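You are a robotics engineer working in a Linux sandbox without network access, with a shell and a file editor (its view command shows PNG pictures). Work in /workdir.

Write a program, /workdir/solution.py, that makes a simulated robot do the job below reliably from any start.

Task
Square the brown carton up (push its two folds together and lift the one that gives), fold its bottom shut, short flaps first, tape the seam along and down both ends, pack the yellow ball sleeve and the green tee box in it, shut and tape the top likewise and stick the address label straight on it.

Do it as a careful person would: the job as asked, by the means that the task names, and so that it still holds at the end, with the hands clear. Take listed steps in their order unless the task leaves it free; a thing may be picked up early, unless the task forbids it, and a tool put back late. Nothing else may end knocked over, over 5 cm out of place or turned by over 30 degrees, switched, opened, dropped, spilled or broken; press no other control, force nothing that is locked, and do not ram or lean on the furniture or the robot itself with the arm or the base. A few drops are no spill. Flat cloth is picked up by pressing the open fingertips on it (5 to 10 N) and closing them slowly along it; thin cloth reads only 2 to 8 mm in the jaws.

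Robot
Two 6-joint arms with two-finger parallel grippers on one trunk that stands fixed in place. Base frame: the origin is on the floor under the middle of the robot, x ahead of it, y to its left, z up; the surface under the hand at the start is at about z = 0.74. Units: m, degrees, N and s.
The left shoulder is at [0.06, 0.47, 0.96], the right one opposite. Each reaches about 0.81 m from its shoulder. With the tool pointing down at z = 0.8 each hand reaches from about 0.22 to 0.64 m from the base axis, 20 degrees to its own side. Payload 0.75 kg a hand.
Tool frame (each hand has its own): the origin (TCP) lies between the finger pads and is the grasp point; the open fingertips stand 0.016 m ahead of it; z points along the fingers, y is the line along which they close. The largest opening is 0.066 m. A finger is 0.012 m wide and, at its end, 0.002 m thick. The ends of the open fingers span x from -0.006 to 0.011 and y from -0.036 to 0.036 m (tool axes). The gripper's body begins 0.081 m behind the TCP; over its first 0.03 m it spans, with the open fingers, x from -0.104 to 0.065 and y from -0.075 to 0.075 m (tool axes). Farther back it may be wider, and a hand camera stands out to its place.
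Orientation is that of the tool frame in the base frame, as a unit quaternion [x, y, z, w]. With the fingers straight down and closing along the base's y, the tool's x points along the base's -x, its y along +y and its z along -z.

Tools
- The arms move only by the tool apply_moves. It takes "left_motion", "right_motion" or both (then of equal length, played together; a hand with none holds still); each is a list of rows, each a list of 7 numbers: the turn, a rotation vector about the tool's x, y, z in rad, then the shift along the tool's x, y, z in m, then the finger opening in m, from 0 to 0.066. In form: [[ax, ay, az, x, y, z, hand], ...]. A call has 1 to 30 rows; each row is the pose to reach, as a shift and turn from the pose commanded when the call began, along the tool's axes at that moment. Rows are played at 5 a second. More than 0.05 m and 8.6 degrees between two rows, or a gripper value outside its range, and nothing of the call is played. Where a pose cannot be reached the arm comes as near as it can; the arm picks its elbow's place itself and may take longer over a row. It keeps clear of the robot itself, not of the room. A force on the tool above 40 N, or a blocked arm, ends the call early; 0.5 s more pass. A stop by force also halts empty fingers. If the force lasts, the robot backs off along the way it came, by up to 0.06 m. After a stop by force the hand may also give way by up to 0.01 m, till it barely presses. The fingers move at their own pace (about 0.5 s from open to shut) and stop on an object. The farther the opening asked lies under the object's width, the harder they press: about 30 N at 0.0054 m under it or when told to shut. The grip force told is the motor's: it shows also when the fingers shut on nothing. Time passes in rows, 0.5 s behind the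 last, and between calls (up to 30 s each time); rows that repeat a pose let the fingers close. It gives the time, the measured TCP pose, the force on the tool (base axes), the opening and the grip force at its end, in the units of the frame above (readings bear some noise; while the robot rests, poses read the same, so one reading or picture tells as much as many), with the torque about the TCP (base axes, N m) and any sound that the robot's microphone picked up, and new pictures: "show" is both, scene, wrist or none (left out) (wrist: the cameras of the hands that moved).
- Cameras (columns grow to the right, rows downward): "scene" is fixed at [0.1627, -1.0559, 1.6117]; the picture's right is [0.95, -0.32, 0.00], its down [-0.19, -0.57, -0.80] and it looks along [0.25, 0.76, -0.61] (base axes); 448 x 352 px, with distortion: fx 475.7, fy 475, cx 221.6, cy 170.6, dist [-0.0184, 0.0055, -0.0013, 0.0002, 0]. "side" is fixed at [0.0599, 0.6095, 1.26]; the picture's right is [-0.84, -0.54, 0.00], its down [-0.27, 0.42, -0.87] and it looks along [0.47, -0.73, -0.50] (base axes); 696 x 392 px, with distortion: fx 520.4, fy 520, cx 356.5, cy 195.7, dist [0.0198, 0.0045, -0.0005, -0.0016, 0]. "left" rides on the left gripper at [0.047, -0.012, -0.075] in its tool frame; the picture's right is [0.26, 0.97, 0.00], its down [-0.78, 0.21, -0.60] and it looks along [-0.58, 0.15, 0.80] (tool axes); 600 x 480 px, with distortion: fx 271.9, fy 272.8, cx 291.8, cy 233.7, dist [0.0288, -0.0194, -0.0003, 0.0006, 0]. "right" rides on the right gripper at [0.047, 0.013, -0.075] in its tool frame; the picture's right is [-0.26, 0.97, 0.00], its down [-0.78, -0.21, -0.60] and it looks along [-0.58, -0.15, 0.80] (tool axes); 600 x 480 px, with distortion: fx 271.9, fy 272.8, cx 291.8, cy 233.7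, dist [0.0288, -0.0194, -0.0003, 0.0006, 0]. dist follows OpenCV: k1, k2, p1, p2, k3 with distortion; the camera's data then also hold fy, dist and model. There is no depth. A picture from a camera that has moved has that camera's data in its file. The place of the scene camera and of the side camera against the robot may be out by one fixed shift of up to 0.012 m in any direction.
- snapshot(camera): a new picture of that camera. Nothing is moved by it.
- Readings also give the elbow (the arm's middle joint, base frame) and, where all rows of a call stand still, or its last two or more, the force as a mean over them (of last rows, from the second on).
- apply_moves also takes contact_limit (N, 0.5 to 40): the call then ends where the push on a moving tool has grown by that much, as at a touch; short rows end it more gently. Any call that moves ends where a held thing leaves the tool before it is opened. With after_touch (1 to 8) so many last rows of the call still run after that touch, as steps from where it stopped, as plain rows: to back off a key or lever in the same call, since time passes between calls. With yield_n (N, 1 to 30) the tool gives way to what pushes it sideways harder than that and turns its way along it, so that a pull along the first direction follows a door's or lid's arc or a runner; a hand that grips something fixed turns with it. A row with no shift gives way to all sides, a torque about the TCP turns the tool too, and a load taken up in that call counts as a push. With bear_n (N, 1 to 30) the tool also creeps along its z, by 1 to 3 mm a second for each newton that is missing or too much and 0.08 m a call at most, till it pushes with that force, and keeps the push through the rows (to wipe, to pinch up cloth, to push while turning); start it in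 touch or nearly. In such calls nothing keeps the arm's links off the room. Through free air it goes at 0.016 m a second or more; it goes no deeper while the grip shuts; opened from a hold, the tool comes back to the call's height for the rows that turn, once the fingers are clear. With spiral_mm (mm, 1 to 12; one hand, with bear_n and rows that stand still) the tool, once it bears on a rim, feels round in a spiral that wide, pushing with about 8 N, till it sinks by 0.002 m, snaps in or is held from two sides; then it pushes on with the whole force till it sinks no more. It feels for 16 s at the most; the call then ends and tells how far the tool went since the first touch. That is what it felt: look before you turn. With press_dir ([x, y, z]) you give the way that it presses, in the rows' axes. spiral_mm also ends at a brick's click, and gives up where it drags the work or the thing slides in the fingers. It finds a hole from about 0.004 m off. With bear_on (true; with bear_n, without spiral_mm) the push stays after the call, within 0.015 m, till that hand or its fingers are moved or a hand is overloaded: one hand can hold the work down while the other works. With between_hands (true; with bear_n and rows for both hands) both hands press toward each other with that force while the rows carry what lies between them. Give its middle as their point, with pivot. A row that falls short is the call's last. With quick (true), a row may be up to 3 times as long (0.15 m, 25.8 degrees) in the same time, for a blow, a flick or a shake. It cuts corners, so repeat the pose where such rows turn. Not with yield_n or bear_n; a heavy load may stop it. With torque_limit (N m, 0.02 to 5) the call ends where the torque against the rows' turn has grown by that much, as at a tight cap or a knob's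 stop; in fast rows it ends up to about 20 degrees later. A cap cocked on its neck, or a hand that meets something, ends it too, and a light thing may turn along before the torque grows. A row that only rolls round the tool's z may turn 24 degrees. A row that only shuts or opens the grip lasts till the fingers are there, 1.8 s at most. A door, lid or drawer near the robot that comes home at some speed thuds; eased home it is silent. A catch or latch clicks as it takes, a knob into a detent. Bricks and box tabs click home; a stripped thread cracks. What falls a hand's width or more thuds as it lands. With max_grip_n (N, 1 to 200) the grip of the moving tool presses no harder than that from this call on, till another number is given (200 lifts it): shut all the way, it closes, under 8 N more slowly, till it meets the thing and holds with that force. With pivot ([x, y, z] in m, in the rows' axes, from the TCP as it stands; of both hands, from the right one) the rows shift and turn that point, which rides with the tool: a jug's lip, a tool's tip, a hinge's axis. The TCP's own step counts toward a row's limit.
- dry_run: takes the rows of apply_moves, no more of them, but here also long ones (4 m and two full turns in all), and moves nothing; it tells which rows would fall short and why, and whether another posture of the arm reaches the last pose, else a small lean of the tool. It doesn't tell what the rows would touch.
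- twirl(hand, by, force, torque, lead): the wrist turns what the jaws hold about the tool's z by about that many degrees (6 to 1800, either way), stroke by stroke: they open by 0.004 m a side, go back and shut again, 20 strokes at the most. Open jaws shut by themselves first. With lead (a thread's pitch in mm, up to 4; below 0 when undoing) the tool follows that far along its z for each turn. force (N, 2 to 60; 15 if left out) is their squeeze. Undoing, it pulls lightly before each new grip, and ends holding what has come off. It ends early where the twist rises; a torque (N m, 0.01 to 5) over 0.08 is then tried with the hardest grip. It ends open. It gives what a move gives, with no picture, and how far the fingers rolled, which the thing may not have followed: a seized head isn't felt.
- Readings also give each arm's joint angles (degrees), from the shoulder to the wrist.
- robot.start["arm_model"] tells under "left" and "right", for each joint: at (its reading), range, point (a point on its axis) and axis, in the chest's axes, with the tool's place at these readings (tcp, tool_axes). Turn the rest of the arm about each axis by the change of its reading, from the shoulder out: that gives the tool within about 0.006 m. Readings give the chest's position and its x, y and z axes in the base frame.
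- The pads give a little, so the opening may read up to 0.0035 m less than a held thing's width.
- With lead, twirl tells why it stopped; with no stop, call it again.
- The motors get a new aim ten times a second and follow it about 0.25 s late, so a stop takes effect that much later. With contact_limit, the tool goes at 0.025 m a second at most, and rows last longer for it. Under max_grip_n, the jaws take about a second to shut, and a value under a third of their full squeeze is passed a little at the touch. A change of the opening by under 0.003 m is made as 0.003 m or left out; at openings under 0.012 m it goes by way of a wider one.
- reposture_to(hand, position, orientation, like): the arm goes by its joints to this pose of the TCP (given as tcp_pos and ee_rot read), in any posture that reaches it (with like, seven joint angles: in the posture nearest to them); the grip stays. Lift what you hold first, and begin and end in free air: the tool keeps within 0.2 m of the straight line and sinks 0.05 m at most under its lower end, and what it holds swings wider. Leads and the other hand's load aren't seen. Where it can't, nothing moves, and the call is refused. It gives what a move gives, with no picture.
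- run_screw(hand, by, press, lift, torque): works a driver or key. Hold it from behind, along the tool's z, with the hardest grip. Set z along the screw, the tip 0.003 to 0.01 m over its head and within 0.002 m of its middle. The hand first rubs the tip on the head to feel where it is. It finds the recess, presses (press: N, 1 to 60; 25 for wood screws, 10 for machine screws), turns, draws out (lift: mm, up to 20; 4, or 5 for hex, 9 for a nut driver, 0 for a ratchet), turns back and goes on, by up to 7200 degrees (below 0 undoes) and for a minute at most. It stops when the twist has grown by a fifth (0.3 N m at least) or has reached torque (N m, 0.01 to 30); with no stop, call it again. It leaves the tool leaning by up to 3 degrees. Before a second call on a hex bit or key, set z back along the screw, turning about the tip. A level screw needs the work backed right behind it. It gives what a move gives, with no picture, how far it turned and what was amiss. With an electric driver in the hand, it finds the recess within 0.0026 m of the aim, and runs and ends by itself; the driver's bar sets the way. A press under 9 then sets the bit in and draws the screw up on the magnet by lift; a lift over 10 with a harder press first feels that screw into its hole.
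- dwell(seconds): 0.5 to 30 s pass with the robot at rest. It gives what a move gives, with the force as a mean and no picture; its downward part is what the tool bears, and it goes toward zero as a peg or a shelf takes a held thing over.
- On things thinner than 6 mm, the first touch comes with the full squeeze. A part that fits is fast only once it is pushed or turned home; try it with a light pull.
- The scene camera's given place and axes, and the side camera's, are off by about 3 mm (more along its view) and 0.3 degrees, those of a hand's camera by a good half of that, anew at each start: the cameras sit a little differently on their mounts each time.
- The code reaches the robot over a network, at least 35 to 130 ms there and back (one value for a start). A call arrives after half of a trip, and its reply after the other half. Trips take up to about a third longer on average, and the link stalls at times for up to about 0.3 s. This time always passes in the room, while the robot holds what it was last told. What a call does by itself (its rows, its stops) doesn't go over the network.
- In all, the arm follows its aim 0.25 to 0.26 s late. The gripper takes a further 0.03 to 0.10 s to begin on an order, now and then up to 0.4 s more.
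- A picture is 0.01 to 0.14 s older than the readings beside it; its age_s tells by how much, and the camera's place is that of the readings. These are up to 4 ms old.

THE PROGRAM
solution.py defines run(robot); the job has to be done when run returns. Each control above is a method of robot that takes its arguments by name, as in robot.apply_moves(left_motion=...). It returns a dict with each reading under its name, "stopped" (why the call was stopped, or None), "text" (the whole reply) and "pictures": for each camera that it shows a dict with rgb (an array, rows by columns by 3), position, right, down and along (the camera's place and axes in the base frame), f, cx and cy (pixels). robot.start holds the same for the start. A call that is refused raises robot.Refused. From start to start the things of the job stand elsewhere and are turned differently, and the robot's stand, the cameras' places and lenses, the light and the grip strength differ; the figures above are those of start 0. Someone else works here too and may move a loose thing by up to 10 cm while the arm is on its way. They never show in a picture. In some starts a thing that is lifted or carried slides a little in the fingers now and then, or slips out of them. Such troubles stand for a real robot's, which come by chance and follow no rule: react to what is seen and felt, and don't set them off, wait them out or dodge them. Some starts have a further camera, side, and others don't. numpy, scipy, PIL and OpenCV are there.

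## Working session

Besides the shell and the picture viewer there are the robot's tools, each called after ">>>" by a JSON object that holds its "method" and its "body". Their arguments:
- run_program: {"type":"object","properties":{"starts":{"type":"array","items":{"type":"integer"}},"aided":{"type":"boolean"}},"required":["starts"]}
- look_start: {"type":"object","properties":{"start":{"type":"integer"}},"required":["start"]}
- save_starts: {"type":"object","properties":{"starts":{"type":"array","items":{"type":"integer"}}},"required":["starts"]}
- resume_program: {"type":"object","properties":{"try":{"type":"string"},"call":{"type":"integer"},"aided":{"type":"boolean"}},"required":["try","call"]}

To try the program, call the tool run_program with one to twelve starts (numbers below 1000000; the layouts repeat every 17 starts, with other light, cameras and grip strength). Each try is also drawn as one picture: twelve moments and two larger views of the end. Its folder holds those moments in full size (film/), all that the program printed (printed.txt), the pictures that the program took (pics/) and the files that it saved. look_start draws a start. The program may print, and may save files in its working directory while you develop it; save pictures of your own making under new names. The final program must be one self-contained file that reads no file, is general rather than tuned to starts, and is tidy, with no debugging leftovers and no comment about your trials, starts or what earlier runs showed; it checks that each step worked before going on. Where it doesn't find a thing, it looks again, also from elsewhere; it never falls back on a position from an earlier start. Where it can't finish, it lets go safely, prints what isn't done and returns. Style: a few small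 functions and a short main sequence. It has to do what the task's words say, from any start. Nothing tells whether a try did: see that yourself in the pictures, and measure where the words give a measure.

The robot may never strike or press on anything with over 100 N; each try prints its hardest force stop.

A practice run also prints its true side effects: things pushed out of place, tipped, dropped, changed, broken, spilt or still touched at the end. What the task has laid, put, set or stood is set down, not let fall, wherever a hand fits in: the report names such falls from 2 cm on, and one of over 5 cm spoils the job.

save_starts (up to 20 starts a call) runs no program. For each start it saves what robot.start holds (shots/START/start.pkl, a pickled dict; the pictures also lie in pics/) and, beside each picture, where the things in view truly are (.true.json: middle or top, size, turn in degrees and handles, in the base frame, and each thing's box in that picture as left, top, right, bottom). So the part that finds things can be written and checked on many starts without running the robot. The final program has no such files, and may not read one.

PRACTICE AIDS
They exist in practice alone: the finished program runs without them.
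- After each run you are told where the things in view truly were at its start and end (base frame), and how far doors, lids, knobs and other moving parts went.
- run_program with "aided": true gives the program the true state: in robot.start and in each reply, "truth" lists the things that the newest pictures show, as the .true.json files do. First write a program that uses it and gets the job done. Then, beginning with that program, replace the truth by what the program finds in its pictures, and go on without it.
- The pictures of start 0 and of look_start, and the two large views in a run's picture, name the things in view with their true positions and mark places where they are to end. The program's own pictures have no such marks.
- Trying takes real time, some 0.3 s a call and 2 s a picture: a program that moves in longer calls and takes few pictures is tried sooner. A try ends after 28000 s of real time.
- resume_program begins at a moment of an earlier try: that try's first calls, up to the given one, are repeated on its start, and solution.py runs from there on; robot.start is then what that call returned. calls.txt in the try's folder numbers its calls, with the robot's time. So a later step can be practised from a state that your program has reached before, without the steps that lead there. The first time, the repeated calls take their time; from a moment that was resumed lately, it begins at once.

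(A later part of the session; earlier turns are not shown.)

```bash
cd /workdir/new && sed -n 431,864p e_steps.py; cat f_main.py
```

```text
def rolling(rig, x, z, lean=0.0, pry=0.0):
    """The tool's pose with the gun upright and its roller x along the seam and z above the carton's top."""
    R = rot(Y, lean) @ axes(Y, x=-Z)
    T = pose(np.array([x, 0, TOP + z]) - R @ ROLLER, R) @ inv(rig.right.in_hand)
    return rig.carton.T @ swung(T, rot(Y, -pry))


WALL, TAPE_START, TAPE_END = -LENGTH / 2 - CARD - ROLLER_RADIUS, -0.048, 0.03


def roll_up(rig, carton):
    """Stick the tape's end on the right wall and roll it up to the wall's edge."""
    arm, hand = rig.right, partial(rolling, rig)
    arm.begin(lambda: [hand(WALL - 0.04, 0.02), hand(WALL, TAPE_START, 8), hand(WALL, TAPE_START, 8, 18), hand(WALL, 0.012),
                       hand(TAPE_END, 0.012), hand(TAPE_END, 0.11, -25)], work=carton, look=False)
    rig.locate(carton, rig.gun)
    arm.move(hand(WALL - 0.04, 0.02), hand(WALL - 0.02, TAPE_START, 8))
    arm.push = 4 * carton.T[:3, 0]
    for pry in range(8, 24, 3):
        arm.move(hand(WALL, TAPE_START, 8, pry), step=0.005)
        if rig.heard("rip"):
            break
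    arm.move(hand(WALL, TAPE_START, 8, pry + 2), hand(WALL, 0.002, 8, pry + 2), step=0.003)
    arm.push = np.zeros(3)
    arm.move(hand(WALL - 0.003, 0.004, 8), hand(WALL, 0.026, 4), step=0.005)


def roll_along(rig, carton):
    """Roll the tape on along the seam to beyond its middle, and cut it."""
    arm, hand = rig.right, partial(rolling, rig)
    rig.locate(carton, rig.gun)
    arm.move(hand(WALL + 0.024, 0.024), hand(WALL + 0.024, 0.016), step=0.005)
    offset = arm.press(-9 * Z, hand(WALL + 0.024, ROLLER_RADIUS))
    arm.move(moved(hand(TAPE_END, ROLLER_RADIUS), offset), step=0.008)
    arm.push = np.zeros(3)
    arm.move(hand(TAPE_END, 0.04), hand(TAPE_END, 0.11, -25), step=0.01)
    rig.locate(carton, rig.gun)


ON_SEAM = grid(np.arange(-0.1, 0.015, 0.005), (-0.01, 0.01), TOP + 0.001)
ON_WALL = np.array([[-LENGTH / 2 - CARD - 0.001, y, TOP - down] for y in (-0.01, 0.01) for down in np.arange(0.005, 0.04, 0.004)])


def taped(rig, carton, points):
    return rig.redder(*at(carton.T, [points, points * [1, 4.5, 1]])) > 0.85


def tape_strip(rig, gun):
    """Lay a strip from the right wall to beyond the seam's middle, while the left hand holds the flaps down."""
    take_gun(rig, gun)
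    rig.left.press(-16 * Z, rig.left.aim)
    roll_up(rig, rig.carton)
    roll_along(rig, rig.carton)
    put_down(rig.right, rig.right.origin)
    rig.right.watch(rig.carton)
    if not (taped(rig, rig.carton, ON_SEAM) and taped(rig, rig.carton, ON_WALL)):
        raise Failed("the tape has gaps")


def squeezing(way, hold, *grip):
    """A hand's path to a carton, along a way with it and off again; `hold` gives its pose on it at a step of the way."""
    stages = [(0, 0.05), (0, 0.015), *[(step, 0) for step in range(len(way))], (-1, 0.015), (-1, 0.05)]
    return [way[step] @ hold(step, *grip, off) for step, off in stages]


def squeeze(rig, carton, way, holds, grips, force, dislike):
    """Squeeze the carton between the hands and lead it along way()."""
    chosen = [arm.begin(lambda *grip: squeezing(way(), hold, *grip), grips, carton, OPEN, boxes=arm.obstacles(carton), dislike=dislike)
              for arm, hold in zip(rig.arms, holds)]

    def hands(step, off):
        return [carton.T @ hold(step, *grip, off) for hold, grip in zip(holds, chosen)]

    rig.together(hands(0, 0.05), hands(0, 0.015), step=0.01)
    if strayed(rig, carton) > 0.015:
        raise Failed("the carton has moved")
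    rig.together(hands(0, 0.004), step=0.01)
    for step, carton.T in [(0, carton.T), *enumerate(way())]:
        left, right = hands(step, 0)
        rig.right.push = force * unit((at(left, 0.016 * Z) - at(right, 0.016 * Z)) * [1, 1, 0])
        rig.left.push = -rig.right.push
        rig.together((left, right), step=0.012, turn=4)
    rig.left.push = rig.right.push = np.zeros(3)
    rig.together(hands(-1, 0.015), step=0.003)
    rig.together(hands(-1, 0.05), step=0.01)


def at_corner(out, _, roll, lean, k, off):
    """The open fingertips astride one of the carton's upright edges; `out` is the level way out of that corner."""
    R = rot(out, roll) @ axes(tilt(-out, 90 - lean), y=k * np.cross(Z, out))
    inward = OPEN / 2 * np.cos(np.radians(roll)) - 0.007 * np.sin(np.radians(lean))
    corner = np.sign(out) * [LENGTH / 2 + CARD, WIDTH / 2 + CARD, 0] + (HEIGHT / 2 - 0.016 - OPEN / 2 * abs(R[2, 1])) * Z
    return tool(corner + (min(off, 0.015) - inward) * out + max(off - 0.015, 0) * Z, R[:, 2], y=R[:, 1])


def turn(rig, carton):
    """Give the shut carton half a turn on the bench, in two strokes, each time by two opposite corners."""
    grips, goal = list(product(range(-45, 46, 15), (35, 50, 62, 72), (1, -1))), carton.placed(swung(rig.bench, rot(Z, 180))).T
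    stops = [moved(swung(goal, rot(Z, -rest)), shift) for rest in (70, 90) for shift in grid((0, -0.025, -0.05), (-0.03, 0, 0.03), 0)]

    def dislike(roll, lean, k):
        return abs(roll) / 200 + abs(lean - 45) / 100

    def way(start, end):
        return [blend(start, end, s) for s in np.linspace(0, 1, 5)]

    def holds(start, end):
        out = max(map(heading, (45, 135, 225, 315)), key=lambda corner: blend(start, end, 0.5)[1, :3] @ corner)
        return partial(at_corner, out), partial(at_corner, -out)

    def cost(*stroke):
        return brushing(rig, *stroke) + sum(
            arm.choose(partial(squeezing, way(*stroke), hold), grips, carton, arm.obstacles(carton), dislike)[0]
            for arm, hold in zip(rig.arms, holds(*stroke)))

    for _ in range(4):
        if angle(carton.T, goal) < 12:
            return
        stop = goal if angle(carton.T, goal) < 110 else min(
            stops, key=lambda T: cost(carton.T, T) + cost(T, goal) + lacking(T[0, 3] - rig.near_edge - 0.04, 0.04))
        squeeze(rig, carton, lambda: way(carton.T, stop), holds(carton.T, stop), grips, 6, dislike)
        seek(rig, carton, rig.arms)
    raise Failed("the carton does not turn")


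def hold_shut(rig, carton):
    press_flaps(rig, carton, on_flaps(rig, carton, ((0, 0.05), (0, 0.003)))[1])


def tape(rig, carton):
    """Tape the seam in two halves, with a half turn of the carton between them."""
    carton.spread = RACKING
    attempt(tape_strip, rig, rig.gun, arms=[rig.right])
    rig.left.lift_off()
    rig.left.watch(carton)
    attempt(turn, rig, carton)
    carton.T = carton.T @ pose(R=rot(Z, 180))
    attempt(hold_shut, rig, carton)
    attempt(tape_strip, rig, rig.gun, arms=[rig.right])
    rig.left.lift_off()


def flip(rig, carton):
    """Turn the carton over about its seam, between the open fingertips of both hands."""
    unturned, turns = carton.placed(carton.T), np.linspace(0, 180, 7)
    leans = 11 * np.cos(np.radians(np.r_[0, turns, 180]))

    def way():
        over = [swung(rig.bench, rot(Y, a)) for a in turns]
        return [carton.T, *[moved(T, 0.195 * Z) for T in over], moved(over[-1], (TOP - 0.002) * Z)]

    def on_wall(side, step, roll, k, off):
        tip = np.array([0, -CARD - off - 0.007 * abs(np.sin(np.radians(leans[step]))), 0])
        return carton.wall(side) @ pose(-0.008 * Z, rot(Y, roll)) @ tool(tip, rot(X, -leans[step]) @ Y, y=k * X)

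    squeeze(rig, carton, way, [partial(on_wall, 0), partial(on_wall, 1)], list(product(range(-30, 31, 10), (1, -1))), 10,
            lambda roll, k: abs(roll) / 60)
    carton.become(carton.placed(rig.bench, skew=90.0, upper=np.zeros(4), lower=np.full(4, 90.0), spread=FLAPPING * (np.arange(11) != 6)))
    seek(rig, carton, rig.arms)
    if taped(rig, unturned.placed(carton.T), ON_SEAM):
        carton.become(unturned.placed(carton.T))
        raise Failed("the taped side is still up")


# ---------------------------------------------------------------- the goods

def picking(thing, along, lean, turn_by, depth=0.016):
    """The path to one of the goods, with the jaws over its long sides."""
    (_, half), = thing.bright
    tip = np.array([along * (half[0] - 0.016), 0, half[2] - depth])
    return from_above(thing.T @ pose(R=rot(Z, turn_by)) @ tool(tip, tilt(X, lean), x=-X))


def pick(arm, thing, grips):
    """Take one of the goods by the best of these grips, and lift it."""
    above, taken = picking(thing, *arm.begin(partial(picking, thing), grips, thing, OPEN,
                                             dislike=lambda along, lean, *_: abs(lean) / 200 + abs(along) / 2))
    across = 2 * thing.bright[0][1][1]
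    arm.grasp(taken, 15, across - 0.006, across + 0.002)
    arm.take(thing)
    arm.move(above, step=0.015)


def unfit(rig, thing, T):
    """How badly this place suits one of the goods while the carton is worked on."""
    boxes = carried(T, thing.parts())
    (x, y, _), reach = corners(boxes).T, np.linalg.norm((T[:3, 3] - SHOULDER["left"])[:2])
    return (lacking(gap(boxes, rig.work_room), 0.02) ** 0.5 + 2 * lacking(gap(boxes, rig.boxes(thing)), 0.04)
            + lacking(gap(boxes, carton_room(rig.packing_place)), 0.08)
            + lacking(min(x.min() - rig.near_edge, rig.left_end - y.max()), 0.012)
            + lacking(min(0.62 - reach, reach - 0.34), 0.05) ** 0.5)


PARKING = list(product((-0.5, 0, 0.5), range(-45, 46, 15), (0, 180), (0.02,)))


def effort(arm, thing, grips=PARKING):
    return arm.choose(partial(picking, thing), grips, thing)[0]


def park(rig, thing):
    """Move one of the goods out of the way; where the left hand cannot reach it, the right one passes it on."""
    places = [(pose(p, rot(Z, a)),) for a in range(0, 360, 45)
              for p in grid(np.arange(0.25, 0.64, 0.03), np.arange(-0.02, 0.5, 0.03), thing.T[2, 3])]
    for arm in rig.arms[::-1] if effort(rig.left, thing) > effort(rig.right, thing) + 2 else [rig.left]:
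        if unfit(rig, thing, thing.T) > 0.3:
            pick(arm, thing, PARKING)
            _, place, _ = arm.choose(lambda T: from_above(T @ inv(arm.in_hand)), places,
                                     dislike=lambda T: 4 * unfit(rig, thing, T) + np.abs(T[:2, 3] - [0.5, 0.4]) @ [1, 3])
            put_down(arm, *place or [arm.origin])
            rig.locate(thing)
            if arm is rig.right:
                arm.watch(rig.carton)
    if unfit(rig, thing, thing.T) > 1.5:
        raise Failed(f"the {thing.name} is still in the way")


def is_in(carton, thing):
    return np.all(np.abs(at(inv(carton.T), thing.T[:3, 3])) < np.array([LENGTH, WIDTH, HEIGHT]) / 2)


def pack(rig, thing, along, roll, incline):
    """Lay one of the goods across the carton's floor. The hand only fits in leaning, with its fingers near the far wall."""
    arm, carton, floor = rig.left, rig.carton, 0.0055 - HEIGHT / 2

    def inside(x, height, yaw=0.0, rolled=0.0):
        R = rot(Z, yaw) @ rot(Y, -rolled)
        return carton.T @ tool(rot(Z, yaw) @ [0, -0.052, 0] + [x, 0, floor + height], R @ tilt(-Y, 32), x=R @ Y)

    def path(yaw):
        return [inside(0, 0.25, yaw), inside(0, 0.175, yaw), inside(0, 0.165), inside(along, 0.1, 0, roll), inside(along, 0.05, 0, roll)]

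    if is_in(carton, thing):
        return
    grips = [(1, 32 - incline, a) for a in (0, 180)]
    if effort(arm, thing, grips) > 3:
        park(rig, thing)
    pick(arm, thing, grips)
    yaw, = arm.begin(path, [(50,), (-50,)], carton)
    if strayed(rig, thing) > 0.012:
        raise Failed(f"the {thing.name} has slid in the fingers")
    arm.move(*path(yaw), step=0.015)
    arm.shift(-0.025 * Z, contact_limit=7)
    arm.leave(pose(thing.T[:3, 3], axes(Z, x=thing.T[:3, 0])), max(carton.T[2, 3] + floor, corners(thing.boxes())[:, 2].min()))
    arm.jaws(arm.width + 0.011)
    arm.move(inside(along, 0.1, 0, roll), inside(0, 0.15), backed(inside(0, 0.15), 0.08), step=0.015)
    rig.locate(thing, carton, reach=(0.04, 0.03, 0.4))
    if not is_in(carton, thing):
        raise Failed(f"the {thing.name} is not in the carton")


def fill(rig, carton):
    attempt(hold, rig, carton, rig.left, rig.packing_place)
    rig.left.let_go()
    attempt(pack, rig, rig.sleeve, 0.039, 9, 3)
    attempt(pack, rig, rig.tees, -0.023, 0, 12)
    rig.things = [carton, rig.feeder, rig.gun]


# ---------------------------------------------------------------- the label

def on_label(sway, k):
    """The tool's pose in the label's frame, with the jaws over the label's free end."""
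    R = rot(Y, 15) @ rot(Z, -sway)
    return tool(np.array([0.015 - LABEL[0] / 2, 0.018 * np.sin(np.radians(sway)), 0]), R @ X, y=k * R @ Z)


def label_place(carton, arm):
    """On the near long flap, with the label's free end toward the hand that lays it."""
    return carton.T @ pose([0, 0.039, TOP], rot(Z, 90 - 90 * SIGN[arm.side]))


def peeling(feeder, *grip):
    T = feeder.T @ on_label(*grip)
    return [backed(T, 0.05), T, *[moved(T, feeder.T[:3, :3] @ by) for by in ([-0.003, 0, 0.015], [-0.023, 0, 0.045], [-0.05, 0, 0.1])]]


def laying(place, grip, height, ahead=0.0):
    """The tool's pose while it lowers the label to a place, far end first."""
    held = (0.015 - LABEL[0] / 2) * X
    return place @ pose(held + [ahead, 0, height], rot(Y, 8)) @ pose(-held) @ on_label(*grip)


def plan_label(rig, feeder):
    """The hand and the grip that best serve to peel and to lay the label, and where the carton is out of their way."""
    carton = rig.carton.placed(rig.bench)

    def to_peel(arm, grip, *things):
        with supposing(rig, things=[feeder, rig.gun, *things]):
            return arm.choose(partial(peeling, feeder), [grip], feeder, rig.furniture + rig.boxes(), margin=0.02)[0]

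    def to_lay(arm, grip):
        path = [laying(label_place(carton, arm), grip, height) for height in (0.09, 0.005)]
        return arm.choose(lambda: path, work=rig.carton, boxes=rig.furniture + feeder.boxes() + carton.boxes())[0]

    def aside(place):
        return (to_peel(arm, grip, carton.placed(place)) + distance(place, carton.T)
                + lacking(gap(carton.placed(place).boxes(), rig.boxes(rig.carton)), 0.03))

    arm, grip = min([(arm, (-SIGN[arm.side] * sway, k)) for arm in rig.arms for sway in (-10, 0, 10, 20) for k in (1, -1)],
                    key=lambda way: to_peel(*way) + to_lay(*way))
    return arm, grip, min([moved(carton.T, -SIGN[arm.side] * y * Y) for y in np.arange(0, -0.34, -0.02)], key=aside)


def peel(rig, feeder, arm, grip):
    arm.begin(partial(peeling, feeder), [grip], feeder, 0.024)
    _, taken, *peeled = peeling(feeder, *grip)
    arm.grasp(taken, 200, -1, 0.003)
    arm.take(Thing("label", WHITE, feeder.bright).placed(feeder.T, floor=None))
    arm.move(*peeled, step=0.005)
    return arm.held


def lay(rig, carton, arm, grip):
    """Lower the label on to its place, allowing for how it is seen to hang in the jaws."""
    label = arm.held
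    if not label:
        raise Failed("the label is lost")
    arm.begin(lambda: [laying(label_place(carton, arm), grip, height) for height in (0.09, 0.005)], work=carton)
    arm.move(laying(label_place(carton, arm), grip, 0.045))
    label.T = label.T @ pose(-0.007 * Z, rot(Y, 9))
    with suppress(Failed):
        rig.locate(label, carton, reach=(0.025, 0.025, 0.2))
    place = label_place(carton, arm)
    off = inv(place) @ label.T
    aimed = place @ inv(pose(off[:3, 3] * [1, 1, 0], rot(Z, bearing(off[:, 0]))))
    arm.move(laying(aimed, grip, 0.045), laying(aimed, grip, 0.025, 0.004), laying(aimed, grip, 0.005), step=0.005)
    arm.leave(place, place[2, 3])


def press_on(rig, label, arm):
    """Hold the label's far half down while the other hand lets go, and press it on from end to end."""
    other, along = arm.other, label.T[:3, 0]

    def pad(x, lean, k):
        return label.T @ tool(np.array([x, 0, 0.003]), tilt(-X, lean), y=k * Y)

    option = arm.begin(lambda *option: from_above(pad(0.03, *option), pad(0, *option)), product((25, 35), (1, -1)), rig.carton,
                       0.028, look=False)
    offset = arm.press(-6 * Z, pad(0.03, *option))
    with suppress(Failed):
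        other.move(*[moved(other.aim, 0.004 * Z)] * 2, grip=0.008)
    other.move(moved(other.aim, -0.03 * along), step=0.004, grip=0.008)
    other.shift(0.05 * (Z - along))
    other.watch(rig.carton)
    for x in np.linspace(0.04, -0.04, 7):
        arm.push = np.zeros(3)
        arm.move(moved(arm.aim, 0.006 * Z), moved(pad(x, *option), offset + 0.006 * Z))
        arm.push = -8 * Z
        arm.move(*[moved(pad(x, *option), offset)] * 2)
    arm.lift_off()
    arm.watch(rig.carton)


def label_carton(rig, carton):
    arm, grip, aside = plan_label(rig, rig.feeder)
    attempt(slide, rig, carton, aside, arm.other)
    arm.other.watch(carton)
    label = attempt(peel, rig, rig.feeder, arm, grip)
    attempt(slide, rig, carton, rig.bench, arm.other, arms=[arm.other])
    arm.other.watch(carton)
    attempt(lay, rig, carton, arm, grip, arms=[arm.other])
    press_on(rig, label, arm.other)
    rig.locate(label, carton)
    if abs(label.T[:3, 0] @ carton.T[:3, 1]) > np.sin(np.radians(8)):
        raise Failed("the label lies askew")


# ---------------------------------------------------------------- where to work

def turning_room(place):
    return [(place @ pose(0.13 * Z, rot(Z, a)), np.array([0.127, 0.034, 0.13])) for a in range(0, 180, 30)]


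def carton_room(place):
    return carried(place, [block([-0.108, -0.078, 0], [0.108, 0.078, 0.18])])


def best_place(rig, fixed, room, wish, weights):
    """The place near the wished one where the standing carton has its room(place) and stays on the table."""
    def cost(place):
        return (lacking(gap(room(place), fixed), 0.025) + lacking(place[0, 3] - rig.near_edge - 0.07, 0.035)
                + np.abs(place[:2, 3] - wish) @ weights)

    return min([standing(*wish + shift[:2]) for shift in grid(np.arange(-0.12, 0.1, 0.01), np.arange(-0.1, 0.04, 0.01))], key=cost)


def squaring_room(rig, flat):
    """What the flat carton sweeps on its way to where it lies, and what it sweeps as it is squared there."""
    way = [pose(blend(rig.carton.T, flat.T, drawn)[:3, 3], blend(rig.carton.T, flat.T, swung_by)[:3, :3])
           for drawn, swung_by in ((0.3, 0), (0.6, 0.3), (1, 0.5))]
    return ([box for T in way for box in flat.placed(T).boxes()],
            [box for skew in (flat.skew, 90, 135) for box in flat.skewed(skew).boxes()])


def squaring_cost(rig, fixed, place):
    flat = rig.carton.placed(place)
    cost = sum(lacking(gap(boxes, fixed), 0.02) for boxes in squaring_room(rig, flat))
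    cost += lacking(min(at(place, [x, 0, 0.04])[0] for x in (-0.2, 0.2)) - rig.near_edge, 0.02)
    cost += angle(place, rig.carton.T) / 100 + distance(place, rig.bench)
    for arm, skew, path, options in (
            (rig.left, 45, lambda k: [at_low_fold(flat, 0.012, 0, 0, k)], [(-1,), (1,)]),
            (rig.left, 90, lambda: [on_upper_wall(flat, 90, "left")], [()]),
            (rig.right, 90, lambda: [at_high_fold(flat, skew, 0.012) for skew in (0, 45, 90)], [()]),
            (rig.right, 135, lambda: [on_upper_wall(flat, skew, "right") for skew in (80, 135)], [()]),
            (rig.right, 80, partial(standing_up, flat.skewed(80), rig.bench), STANDING_UP)):
        if cost > 4:
            return np.inf
        cost += arm.choose(path, options, boxes=fixed + flat.skewed(skew).boxes(), margin=0.02)[0]
    return cost


def plan_places(rig):
    """Choose where the carton is folded and taped, packed, and squared, and what room all that takes."""
    fixed = rig.furniture[1:] + rig.feeder.boxes() + rig.gun.boxes()
    rig.gun_place = rig.gun.T
    rig.bench = best_place(rig, fixed, turning_room, np.array([0.41, -0.04]), (2, 4))
    rig.packing_place = best_place(rig, fixed, carton_room, np.array([rig.bench[0, 3], 0.03]), (2, 12))
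    places = [pose(p, rot(Z, a) @ axes(-X, x=Y)) for a in range(-20, 41, 10)
              for p in grid(np.arange(0.32, 0.52, 0.02), np.arange(-0.32, -0.09, 0.025))]
    with supposing(rig, things=[rig.feeder, rig.gun]):
        rig.squaring_place = min(places, key=partial(squaring_cost, rig, fixed))
    flat = rig.carton.placed(rig.squaring_place)
    rig.work_room = (turning_room(rig.bench) + carton_room(rig.packing_place) + sum(squaring_room(rig, flat), [])
                     + carried(rig.bench, [block([0, -0.06, 0], [0.32, 0.06, 0.1])])
                     + carried(flat.T @ flat.wall(2), [block([-0.25, 0, -0.06], [0, 0.1, 0.06])]))


def clear_bench(rig, _):
    plan_places(rig)
    for thing in sorted((rig.sleeve, rig.tees), key=partial(effort, rig.left)):
        attempt(park, rig, thing)
    rig.left.watch(rig.carton)


# ---------------------------------------------------------------- the job

JOB = [("clear the bench", clear_bench),
       ("square the carton", partial(attempt, square)),
       ("stand it up", partial(attempt, stand_up)),
       ("shut its bottom", shut),
       ("tape its bottom", tape),
       ("turn it over", partial(attempt, flip)),
       ("pack it", fill),
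       ("shut its top", shut),
       ("tape its top", tape),
       ("stick the label on", label_carton)]


def find_things(rig):
    for _ in range(2):
        with suppress(Failed):
            return look_round(rig)
    look_round(rig)


def run(robot):
    rig, done = Rig(robot), 0
    try:
        find_things(rig)
        for _, step in JOB:
            step(rig, rig.carton)
            done += 1
    except (Failed, robot.Refused) as why:
        print(f"Stopped, as {why}. Not done: {', '.join(what for what, _ in JOB[done:])}.")
        for arm in rig.arms:
            withdraw(arm)
```

```bash
cd /workdir/new && cat h.py mk.py peek.py rp.py; cat ../lg.sh ../sm.sh
```

```text
# ================================================================ development harness
import base64, builtins, io, pickle, sys, time, traceback, zlib
np.set_printoptions(suppress=True, linewidth=220)
H = type("H", (), dict(calls=0, point=0, skip=None, truth={}, rig=None, locs=[], shares=[], snaps=[], t0=time.process_time()))
LOG = open("log.txt", "w")
NAMES = {"carton": "brown carton", "ball sleeve": "yellow ball sleeve", "tee box": "green tee box", "tape gun": "red tape gun",
         "label feeder": "address label", "label": "address label"}


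def print(*a):
    builtins.print(*a, file=LOG, flush=True)


def mm(v):
    return "[" + " ".join("%.0f" % (1000 * x) for x in np.ravel(v)) + "]"


def where(skip=()):
    f, out = sys._getframe(2), []
    while f and len(out) < 2:
        n = f.f_code.co_name
        if n not in skip and n[0] not in "<_" and n not in ("attempt", "run", "begin", "watch", "locate", "seek", "choose"): out.append(n)
        f = f.f_back
    return "/".join(out[::-1])


class Proxy:
    def __init__(self, robot):
        self.robot, self.start, self.Refused = robot, robot.start, robot.Refused

    def __getattr__(self, name):
        def _call(**k):
            try: reply = getattr(self.robot, name)(**k)
            except self.Refused as e:
                print("  #%d REFUSED" % H.calls, name, str(e)[:200]); raise
            H.calls += 1
            if name == "snapshot": H.snaps.append(H.calls)
            for t in reply.get("truth") or []: H.truth[t["name"]] = dict(t, call=H.calls)
            if name != "snapshot":
                for line in reply["text"].splitlines():
                    if line.startswith("heard") and "rip" not in line or "out of reach" in line: print("  #%d" % H.calls, where(), line[:150])
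                if reply.get("stopped"): print("  #%d STOP" % H.calls, where(("play", "move", "both", "shift", "jaws", "repose")), reply["stopped"][:110])
            return reply
        return _call


def live(rig):
    out = {"rig": rig, "left": rig.left, "right": rig.right}
    out.update({"cam_" + c.name: c for c in rig.cameras})
    out.update({n: getattr(rig, n) for n in ("carton", "sleeve", "tees", "feeder", "gun") if hasattr(rig, n)})
    return out


def dump(rig, extra=None):
    objs = live(rig); ids = {id(o): k for k, o in objs.items()}
    ids.update({id(v): "G" + k for k, v in globals().items() if isinstance(v, Colour) or isinstance(v, type) and v.__module__ == Rig.__module__})
    f = io.BytesIO(); p = pickle.Pickler(f); p.persistent_id = lambda o: ids.get(id(o))
    state = {k: {a: ({x: y for x, y in b.items() if x not in ("pictures", "truth")} if a == "last" else b) for a, b in vars(o).items() if a != "robot"} for k, o in objs.items()}
    p.dump((state, extra))
    return zlib.compress(pickle.dumps(({k: type(o).__name__ for k, o in objs.items()}, f.getvalue())))


def restore(blob, objs=None):
    kinds, data = pickle.loads(zlib.decompress(blob))
    objs = objs or {k: object.__new__(globals()[c]) for k, c in kinds.items()}
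    u = pickle.Unpickler(io.BytesIO(data)); u.persistent_load = lambda k: globals()[k[1:]] if k[0] == "G" else objs[k]
    state, extra = u.load()
    for k, v in state.items(): vars(objs[k]).update(v)
    for k, o in objs.items():
        if isinstance(o, Thing): o.vague = tape_gun().vague if k == "gun" else ()
    if not hasattr(objs["rig"], "gun_place") and "gun" in objs: objs["rig"].gun_place = objs["gun"].T
    return objs, extra


def checkpoint(name):
    """True if the step is to be skipped."""
    H.point += 1
    if H.skip is not None:
        if H.point < H.skip: return True
        H.skip = None; restore(RESUME, H.objs); H.rig.note(H.rig.robot.dwell(seconds=0.5)); patch(H.rig)
    elif not MOCK:
        H.rig.note(H.rig.robot.dwell(seconds=0.5))
    if not MOCK: open("state%02d.bin" % H.point, "wb").write(dump(H.rig, (H.point, H.calls, H.job, H.job_point)))
    print("== %d %s #%d t=%.0f cpu=%.0f" % (H.point, name, H.calls, H.rig.last["time"], time.process_time() - H.t0))
    if H.point == STOP: raise KeyboardInterrupt


def flaps():
    g = lambda n: H.truth.get("brown carton " + n)
    a = lambda n: "%3.0f" % g(n)["now"] if g(n) and g(n)["call"] > H.calls - 5 else "  -"
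    fl = {w: [a(f"{s} {w} flap").strip() for s in ("left", "right", "front", "back")] for w in ("bottom", "top")}
    return "w" + a("left wall").strip() + "".join(" %s %s" % (w[0], " ".join(v)) for w, v in fl.items() if set(v) - {"0", "-0", "1", "-1", "-", "2"})


def against(thing):
    t = H.truth.get(NAMES[thing.name])
    if not t or t["call"] < H.calls - 5: return ""
    if thing.name == "carton":
        off = min([at(thing.T @ thing.wall(s), [0, -CARD / 2, 0]) - t["centre"] for s in (2, 3)], key=np.linalg.norm)
        return "err %s %.0f %s" % (mm(off), (bearing(thing.T[:3, 0]) - t["yaw"] + 90) % 180 - 90, flaps())
    if thing.name == "tape gun" and not thing.floor:
        d = inv(thing.T)[:3, :3] @ unit(np.array(t["centre"]) - t["handles"][0])
        return "err %s dir %.0f %.0f grip %s %s" % (mm(thing.T[:3, 3] - t["centre"]), bearing(d) - 10.4, np.degrees(d[2]), mm(inv(H.rig.right.in_hand)[:3, 3]), inv(H.rig.right.in_hand)[:3, 2].round(2))
    return "err %s %.0f tilt %s" % (mm(thing.T[:3, 3] - t["centre"]), (bearing(thing.T[:3, 0]) - t["yaw"] - 90 * ("label" in thing.name) + 90) % 180 - 90, t["tilt"])


def traced():
    _attempt, _locate, _refine, _choose, _begin, _press, _shows, _grasp = attempt, Rig.locate, refine, Arm.choose, Arm.begin, Arm.press, Rig.redder, Arm.grasp

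    def _a(step, rig, thing, *more, **k):
        if not checkpoint(step.__name__ + " " + thing.name): return step(rig, thing, *more) if MOCK else _attempt(step, rig, thing, *more, **k)

    def _r(views, things, others, slack):
        out = _refine(views, things, others, slack); H.shares.append(round(float(out[2]), 2)); H.used = "".join(v.camera.name[:2] + " " for v in views)
        return out

    def _l(rig, *things, **k):
        H.shares, H.snaps, H.used, before, blob = [], [], "", [a.chain.base[:3, 3] for a in rig.arms], dump(rig, (things, k))
        try:
            d = _locate(rig, *things, **k)
        except Failed:
            print("  #%d LOST %s %s" % (H.calls, where(), things[0].name), H.shares, H.used, against(things[0])); raise
        finally:
            H.locs.append((H.calls, list(H.snaps), blob, dict(H.truth), {a: b for a, b in rig.last.items() if a not in ("pictures", "truth")})); pickle.dump(H.locs, open("locs.pkl", "wb"))
        c = things[0]
        print("  #%d see %s %s" % (H.calls, where(), c.name), *H.shares, H.used + "d=%.0f" % (d * 1000), *[mm(a.chain.base[:3, 3] - b) for a, b in zip(rig.arms, before)],
              "%s %.0f" % (mm(c.T[:2, 3]), bearing(c.T[:3, 0])), "sk %.0f %s" % (c.skew, str(c.upper.round().astype(int)) * bool(np.abs(c.upper).max() > 3 and c.upper.min() < 90)) if c.name == "carton" else "", *[against(t) for t in things])
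        return d

    def _c(arm, *a, **k):
        H.chosen = _choose(arm, *a, **k)
        if H.chosen[0] > 1.7 and sys._getframe(1).f_code.co_name == "begin" and sys._getframe(3).f_code.co_name != "watch": why(arm, *a, **k)
        return H.chosen

    def _b(arm, *a, **k):
        if H.skip is not None: return
        try: return _begin(arm, *a, **k)
        finally:
            c = H.chosen
            if sys._getframe(1).f_code.co_name != "watch" and (VERBOSE or c[0] > 1.1 + 0.7 * ("fill/pack" in where())): print("  %s %s cost %.2f" % (arm.side[0], where(), c[0]), c[1] if c[1] is None else np.round(c[1], 3).tolist(), c[2] is not None and np.degrees(c[2]).round().astype(int))

    def _p(arm, force, T):
        off = _press(arm, force, T)
        if not MOCK: print("  #%d press %s %s" % (H.calls, arm.side[0], where()), mm(off), np.round(H.rig.last[arm.side + "_wrist_force"]))
        return off

    def _s(rig, colour, points):
        v = _shows(rig, colour, points); print("  #%d shows %s %.2f" % (H.calls, where(), v)); return v

    def _g(arm, *a):
        try: _grasp(arm, *a)
        finally:
            if not MOCK: print("  #%d grasp %s %s w=%.1f f=%.0f" % (H.calls, arm.side[0], where(("take_flap",)), arm.width * 1000, H.rig.last[arm.side + "_grip_force"]))

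    _play = Rig.play
    Rig.play = lambda rig, *a, **k: None if H.skip is not None else _play(rig, *a, **k)
    globals().update(attempt=_a, refine=_r)
    Arm.choose, Arm.begin, Arm.press, Arm.grasp = _c, _b, _p, _g
    if not MOCK: Rig.locate, Rig.redder = _l, _s


def patch(rig):
    pass


RESUME, STOP, MOCK, VERBOSE = None, None, False, True


def run(robot):
    traced(); first = 0
    if RESUME:
        H.objs, (H.skip, H.calls, first, H.point) = restore(RESUME)
        rig = H.rig = H.objs["rig"]; rig.robot = Proxy(robot)
    else:
        rig = H.rig = Rig(Proxy(robot))
    try:
        for a in rig.arms: a.taken = getattr(a, "taken", None)
        if not RESUME:
            find_things(rig)
            for t in H.truth.values(): t["call"] = H.calls
            print("edges %.3f %.3f" % (rig.near_edge, rig.left_end), "clutter", [mm(corners([b])[[0, -1]]) for b in rig.furniture[2:]], H.shares)
            for t in rig.things: print("  ", t.name, mm(t.T[:3, 3]), "%.0f" % bearing(t.T[:3, 0]), against(t)[:22])
        for H.job in range(first, len(JOB)):
            H.job_point, (what, step) = H.point, JOB[H.job]
            if not isinstance(step, partial): checkpoint(what); step(rig, rig.carton)
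            else: attempt(*step.args, rig, rig.carton)
            if H.job == 0: print("places", mm(rig.bench[:2, 3]), mm(rig.packing_place[:2, 3]), mm(rig.squaring_place[:2, 3]), "%.0f" % bearing(rig.squaring_place[:3, 0]), *["%s %.0f" % (mm(t.T[:2, 3]), bearing(t.T[:3, 0])) for t in (rig.sleeve, rig.tees)])
        print("DONE #%d t=%.0f cpu=%.0f" % (H.calls, rig.last["time"], time.process_time() - H.t0))
    except KeyboardInterrupt:
        pass
    except Exception:
        print("FAILED #%d" % H.calls, "".join(traceback.format_exc().splitlines(True)[-1 if sys.exc_info()[0] is Failed else -7:]))
    if not MOCK:
        for c in rig.cameras: rig.robot.snapshot(camera=c.name)
        print("end", flaps())


def why(arm, path, options=((),), work=None, boxes=None, **k):
    """What is in the way of each option."""
    rig = arm.rig; other = rig.arms[arm.side == "left"]
    named = [(t.name, t.boxes()) for t in rig.things if t is not arm.held] + [("furniture%d" % i, [b]) for i, b in enumerate(rig.furniture)] + [("other", other.body(other.goal) + other.front(other.goal))]
    ways = sorted([(c, i, o, qs) for i, o in enumerate(options) for c, qs in arm.chain.postures(path(*o))], key=lambda w: w[:2])
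    print("   why: %d of %d options have postures" % (len({w[1] for w in ways}), len(list(options))))
    for c, i, o, qs in ways[:2]:
        body, front = [b for q in qs for b in arm.body(q)], [b for q in qs for b in arm.front(q)]
        print("   why: %.2f" % c, np.round(o, 3).tolist(), *["%s %s %.0f" % (part, n, 1000 * g) for part, bs in (("body", body), ("front", front)) for n, b in named if (g := gap(bs, b)) < 0.012])
"""mk.py [run_dir point] [stop=N] [extra.py ...]: builds solution.py with the harness, resuming at a checkpoint."""
import sys, subprocess, base64, re, glob
a = sys.argv[1:]; extra = [x for x in a if x.endswith('.py')]; stop = [x for x in a if x.startswith('stop=')]; a = [x for x in a if x not in extra + stop]
tail = ''
if a:
    d = glob.glob(f'/workdir/runs/{a[0]}*')[0]
    tail += 'RESUME = base64.b64decode(%r)\n' % base64.b64encode(open(f'{d}/state{int(a[1]):02d}.bin', 'rb').read()).decode()
    print(d.replace('/workdir/', ''), [l for l in open(d + '/log.txt') if l.startswith(f'== {a[1]} ')])
if stop: tail += f'STOP = {stop[0][5:]}\n'
open('/tmp/tail.py', 'w').write(tail)
subprocess.run(['/workdir/new/build.sh', 'h.py', *extra, '/tmp/tail.py'])

def peek(rig, tag, cams=("side", "scene")):
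    rig.note(rig.robot.dwell(seconds=0.5))
    for c in rig.cameras:
        if c.name in cams: rig.robot.snapshot(camera=c.name)
    t = H.truth["brown carton"]
    print("  #%d peek" % H.calls, tag, against(rig.carton), "tilt", t["tilt"], "F", np.round(rig.last["left_wrist_force"]), np.round(rig.last["right_wrist_force"]), "lag", *[mm((a.tcp - a.aim)[:3, 3]) for a in rig.arms], "w %.1f" % (1000 * rig.left.width))
"""Replay helpers: loc(run, call) gives the rig before that locate and its views."""
import glob, pickle, os, json, builtins
os.makedirs('/tmp/rp', exist_ok=True); os.chdir('/tmp/rp')
for f in sorted(glob.glob('/workdir/new/[a-f]_*.py')) + ['/workdir/new/h.py']: exec(compile(open(f).read(), f, 'exec'))
print = builtins.print
def rundir(run): return glob.glob(f'/workdir/runs/{run}*')[0]
def pic_of(d, call):
    """The picture that call number `call` returned."""
    calls = [l.split() for l in open(d + '/calls.txt')]; snaps = [int(c[0]) for c in calls if c[-1] == 'snapshot']
    fs = sorted([f for f in glob.glob(d + '/pics/*.png') if '/000_' not in f], key=lambda f: int(os.path.basename(f).split('_')[0]))
    return fs[snaps.index(call) - len(snaps)]
def loc(run, call):
    d = rundir(run); c, snaps, blob, truth, last = next(l for l in pickle.load(open(d + '/locs.pkl', 'rb')) if l[0] == call)
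    objs, (things, k) = restore(blob); rig = objs['rig']; rig.note(last); H.truth, H.calls, H.rig = truth, c, rig
    return rig, [shot(rig, pic_of(d, s)) for s in snaps if s <= call], things, k
def shot(rig, f):
    cam = next(c for c in rig.cameras if f.endswith('_' + c.name + '.png'))
    if cam.arm:
        j = json.load(open(f[:-3] + 'json')); T = pose(j['position'], axes(j['along'], x=j['right'])) @ inv(cam.mount)
        q = min(cam.arm.nominal.solutions(T), key=lambda q: np.abs(q - cam.arm.q).sum(), default=cam.arm.q)
        if np.abs(q - cam.arm.q).max() > 0.1: rig.last = dict(rig.last, **{cam.name + '_joint angles': np.insert(np.degrees(q), 2, 0)})
    return rig.view(cam).develop({'rgb': cv2.imread(f)[..., ::-1].copy()})
def draw(views, things, others=(), out='/workdir/v/a.png', scale=1.0, cols=2):
    ims = []
    for v in views:
        im = v.rgb.copy(); im[v.free == 0] //= 2
        for t in things:
            hiding = list(others) + [b for o in things if o is not t for b in o.boxes()]
            owner, local, px, out_ = outline(v, t, hiding)
            if len(owner):
                found, clear = seek_edges(v, t.colour, px, out_, 3); good = clear & (np.abs(((found - px) * out_).sum(1)) < 2.5)
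                for p, g in zip(px, good): cv2.circle(im, tuple(np.int32(p)), 1, (0, 255, 0) if g else (255, 0, 255), -1)
        im = cv2.resize(im, None, fx=scale, fy=scale); pad = np.zeros((int(480 * scale), int(700 * scale), 3), np.uint8); pad[:im.shape[0], :im.shape[1]] = im; ims.append(pad)
    ims += [0 * ims[0]] * (-len(ims) % cols)
    cv2.imwrite(out, np.vstack([np.hstack(ims[k:k + cols]) for k in range(0, len(ims), cols)])[..., ::-1])
#!/bin/bash
# lg.sh RUN [from-pattern]: compact log
for d in /workdir/runs/$1*; do echo "--- $(basename $d)"; sed -n "/${2:-.}/,\$p" $d/log.txt | sed -E 's/ (sc|ri|le|si)( (sc|ri|le|si))* d=/ d=/; s/ \[-?[0-2] -?[0-2] -?[0-2]\] \[-?[0-2] -?[0-2] -?[0-2]\]//; s/ +/ /g; s/-0\b/0/g; s/ carton / /' | cut -c1-${W:-190}; done
#!/bin/bash
# sm.sh RUN: only the notable lines
for d in /workdir/runs/$1*; do echo "--- $(basename $d)"; python3 - $d <<'PY'
import sys, re
point = ''
for l in open(sys.argv[1] + '/log.txt'):
    l = re.sub(r' +', ' ', l.rstrip()); l = re.sub(r' (sc|ri|le|si)( (sc|ri|le|si))* d=', ' d=', l); l = re.sub(r'-0\b(?!\.)', '0', l)
    if l.startswith('=='): point = l; continue
    show = not re.match(r' (#\d+|[lr] |why|carton|ball|tee|label|tape)|edges|places', l) or re.search('STOP|LOST|out of reach', l) and 'fill/pack' not in l or 'heard' in l and 'snap' not in l
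    if m := re.search(r' cost (\S+)', l): show = float(m[1]) > (2 if 'fill/pack' in l else 1.6)
    if m := re.search(r' shows \S+ (\S+)', l): show = float(m[1]) < 0.95
    if m := re.search(r' press .*?\[(\S+) (\S+) (\S+)\]', l): show = abs(float(m[3])) > 8
    if ' see ' in l:
        shares = [float(x) for x in re.findall(r' ([01]\.\d+)', l.split(' d=')[0])]; d = float(re.search(r' d=(\d+)', l)[1])
        e = re.search(r'err \[(\S+) (\S+) (\S+)\] (-?\d+)?', l)
        show = max(shares) < 0.7 or d > 35 and 'drag' not in l or e and (max(abs(float(x)) for x in e.groups()[:3]) > 10 or abs(float(e[4] or 0)) > 3) or 'label_carton' in l
    if show:
        if point: print(point); point = ''
        print(l[:170])
PY
done
```

```bash
cd /workdir && W=210 ./lg.sh 086_start20 "== .* square" | head -70
```

```text
--- 086_start20
== 4 square #167 t=244 cpu=81
 #176 see slide/drag 0.96 d=1 [539 -274] 109 sk 2 err [1 -1 0] 0 w2
 r slide/drag cost 0.19 [0, 0, 0, -45] [23 41 73 -2 66 68]
 #178 press r slide/drag [0 0 -1] [-5. -2. 12.]
 #185 see slide/drag 0.99 d=79 [529 -248] 107 sk 2 err [2 0 0] 0 w2
 #192 see slide/drag 0.97 d=1 [530 -249] 107 sk 2 err [2 -1 0] 0 w2
 r slide/drag cost 0.13 [0, 0, 0, -45] [26 41 72 -2 66 71]
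 #194 press r slide/drag [0 0 0] [-5. -3. 11.]
 #201 see slide/drag 0.99 d=73 [516 -221] 106 sk 2 err [1 0 0] 0 w2
 #208 see slide/drag 0.96 d=2 [517 -222] 106 sk 2 err [1 -1 0] 0 w2
 r slide/drag cost 0.12 [0, 0, 0, -45] [30 41 72 -2 67 74]
 #210 press r slide/drag [0 0 0] [-4. -2. 13.]
 #217 see slide/drag 1.0 d=35 [479 -150] 102 sk 2 err [2 0 0] 0 w2
 #224 see slide/drag 1.0 d=1 [478 -150] 102 sk 2 err [1 -1 0] 0 w2
 l slide/drag cost 0.38 [0.14, 0.08, 30.0, -90.0] [ 51 41 79 29 40 -56]
 #232 see slide/drag 0.99 d=1 [479 -150] 102 sk 2 err [2 -1 0] 0 w2
 r slide/drag cost 0.03 [0.14, 0.03, 0.0, 0.0] [23 40 75 -2 65 22]
 #234 press l slide/drag [0 0 0] [-2. 4. 9.]
 #235 press r slide/drag [0 0 1] [-5. -1. 13.]
 #243 see slide/drag 0.96 d=8 [443 -94] 111 sk 2 err [1 0 0] 0 w2
 #250 see square/push_folds 0.99 d=1 [443 -94] 111 sk 2 err [2 0 0] 0 w2
 l square/push_folds cost 0.11 [0, 0, -1] [ 43 26 121 -65 -19 -43]
 #259 see square/push_folds 0.93 d=2 [444 -95] 111 sk 2 err [2 -1 0] 0 w2
 r square/push_folds cost 0.14 [] [ 9 44 77 37 73 -120]
 #261 press l square/push_folds [0 0 1] [-6. 7. 10.]
 #263 press r square/push_folds [0 0 2] [-4. -1. 0.]
 #267 STOP push_folds/together stopped in row 1 (right hand): the arm was blocked; the commanded pose is now the measured one
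Beginning a step anew, as a move ended early (stopped in row 1 (right hand): the arm was blocked; the commanded pose is now the measured one).
 #279 see 0.94 d=7 [440 -100] 111 sk 2 err [2 -1 0] 0 w2
 #289 see square/push_folds 0.95 d=1 [440 -99] 111 sk 2 err [2 0 0] 0 w2
 l square/push_folds cost 0.13 [0, 0, -1] [ 44 26 119 -66 -19 -41]
 #297 see square/push_folds 0.93 d=2 [440 -100] 111 sk 2 err [1 -1 0] 0 w2
 r square/push_folds cost 0.14 [] [ 8 43 80 37 72 -121]
 #299 press l square/push_folds [0 0 1] [-6. 8. 11.]
 #300 press r square/push_folds [0 0 1] [-10. -3. 10.]
 #315 travel/repose heard: thud
 #323 LOST square/overbend [0.06, 0.36, 0.5, 0.51] sc ri le si err [-28 -126 0] 33 w44
 l square/overbend cost 0.08 [] [ 49 18 90 18 40 -30]
Beginning a step anew, as the is not to be seen.
 #334 see 0.09 0.38 0.5 0.98 d=217 [432 44] 78 sk 45 err [2 0 0] 0 w44
 why: 18 of 18 options have postures
 why: 0.05 [0.015, 0.0, 1.0] body ball sleeve -29 body furniture0 9 front 5 front tee box -14 front furniture0 -4
 why: 0.05 [0, 0, 1] body ball sleeve -32 body furniture0 9 front 5 front tee box -5 front furniture0 -4
 l square/push_folds cost inf None False
Beginning a step anew, as the left hand has no room for its work.
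 #348 see 0.97 d=1 [431 43] 78 sk 45 err [2 -1 0] 0 w44
 why: 18 of 18 options have postures
 why: 0.05 [0.015, 0.0, 1.0] body ball sleeve -28 body furniture0 9 front 5 front tee box -14 front furniture0 -4
 why: 0.05 [0, 0, 1] body ball sleeve -32 body furniture0 9 front 5 front tee box -4 front furniture0 -4
 l square/push_folds cost inf None False
Beginning a step anew, as the left hand has no room for its work.
 #362 see 0.97 d=0 [431 43] 78 sk 45 err [1 -1 0] 0 w44
 why: 18 of 18 options have postures
 why: 0.05 [0.015, 0.0, 1.0] body ball sleeve -28 body furniture0 9 front 5 front tee box -14 front furniture0 -4
 why: 0.05 [0, 0, 1] body ball sleeve -31 body furniture0 9 front 5 front tee box -4 front furniture0 -4
 l square/push_folds cost inf None False
Beginning a step anew, as the left hand has no room for its work.
 #376 see 0.98 d=1 [432 43] 78 sk 45 err [2 -1 0] 0 w44
 why: 18 of 18 options have postures
 why: 0.05 [0.015, 0.0, 1.0] body ball sleeve -28 body furniture0 9 front 5 front tee box -14 front furniture0 -4
 why: 0.05 [0, 0, 1] body ball sleeve -31 body furniture0 9 front 5 front tee box -4 front furniture0 -4
 l square/push_folds cost inf None False
Beginning a step anew, as the left hand has no room for its work.
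 #390 see 0.97 d=0 [431 43] 78 sk 45 err [2 -1 0] 0 w44
 why: 18 of 18 options have postures
 why: 0.05 [0.015, 0.0, 1.0] body ball sleeve -28 body furniture0 9 front 5 front tee box -14 front furniture0 -4
 why: 0.05 [0, 0, 1] body ball sleeve -32 body furniture0 9 front 5 front tee box -4 front furniture0 -4
 l square/push_folds cost inf None False
FAILED #393 <run_path>.Failed: the left hand has no room for its work
```

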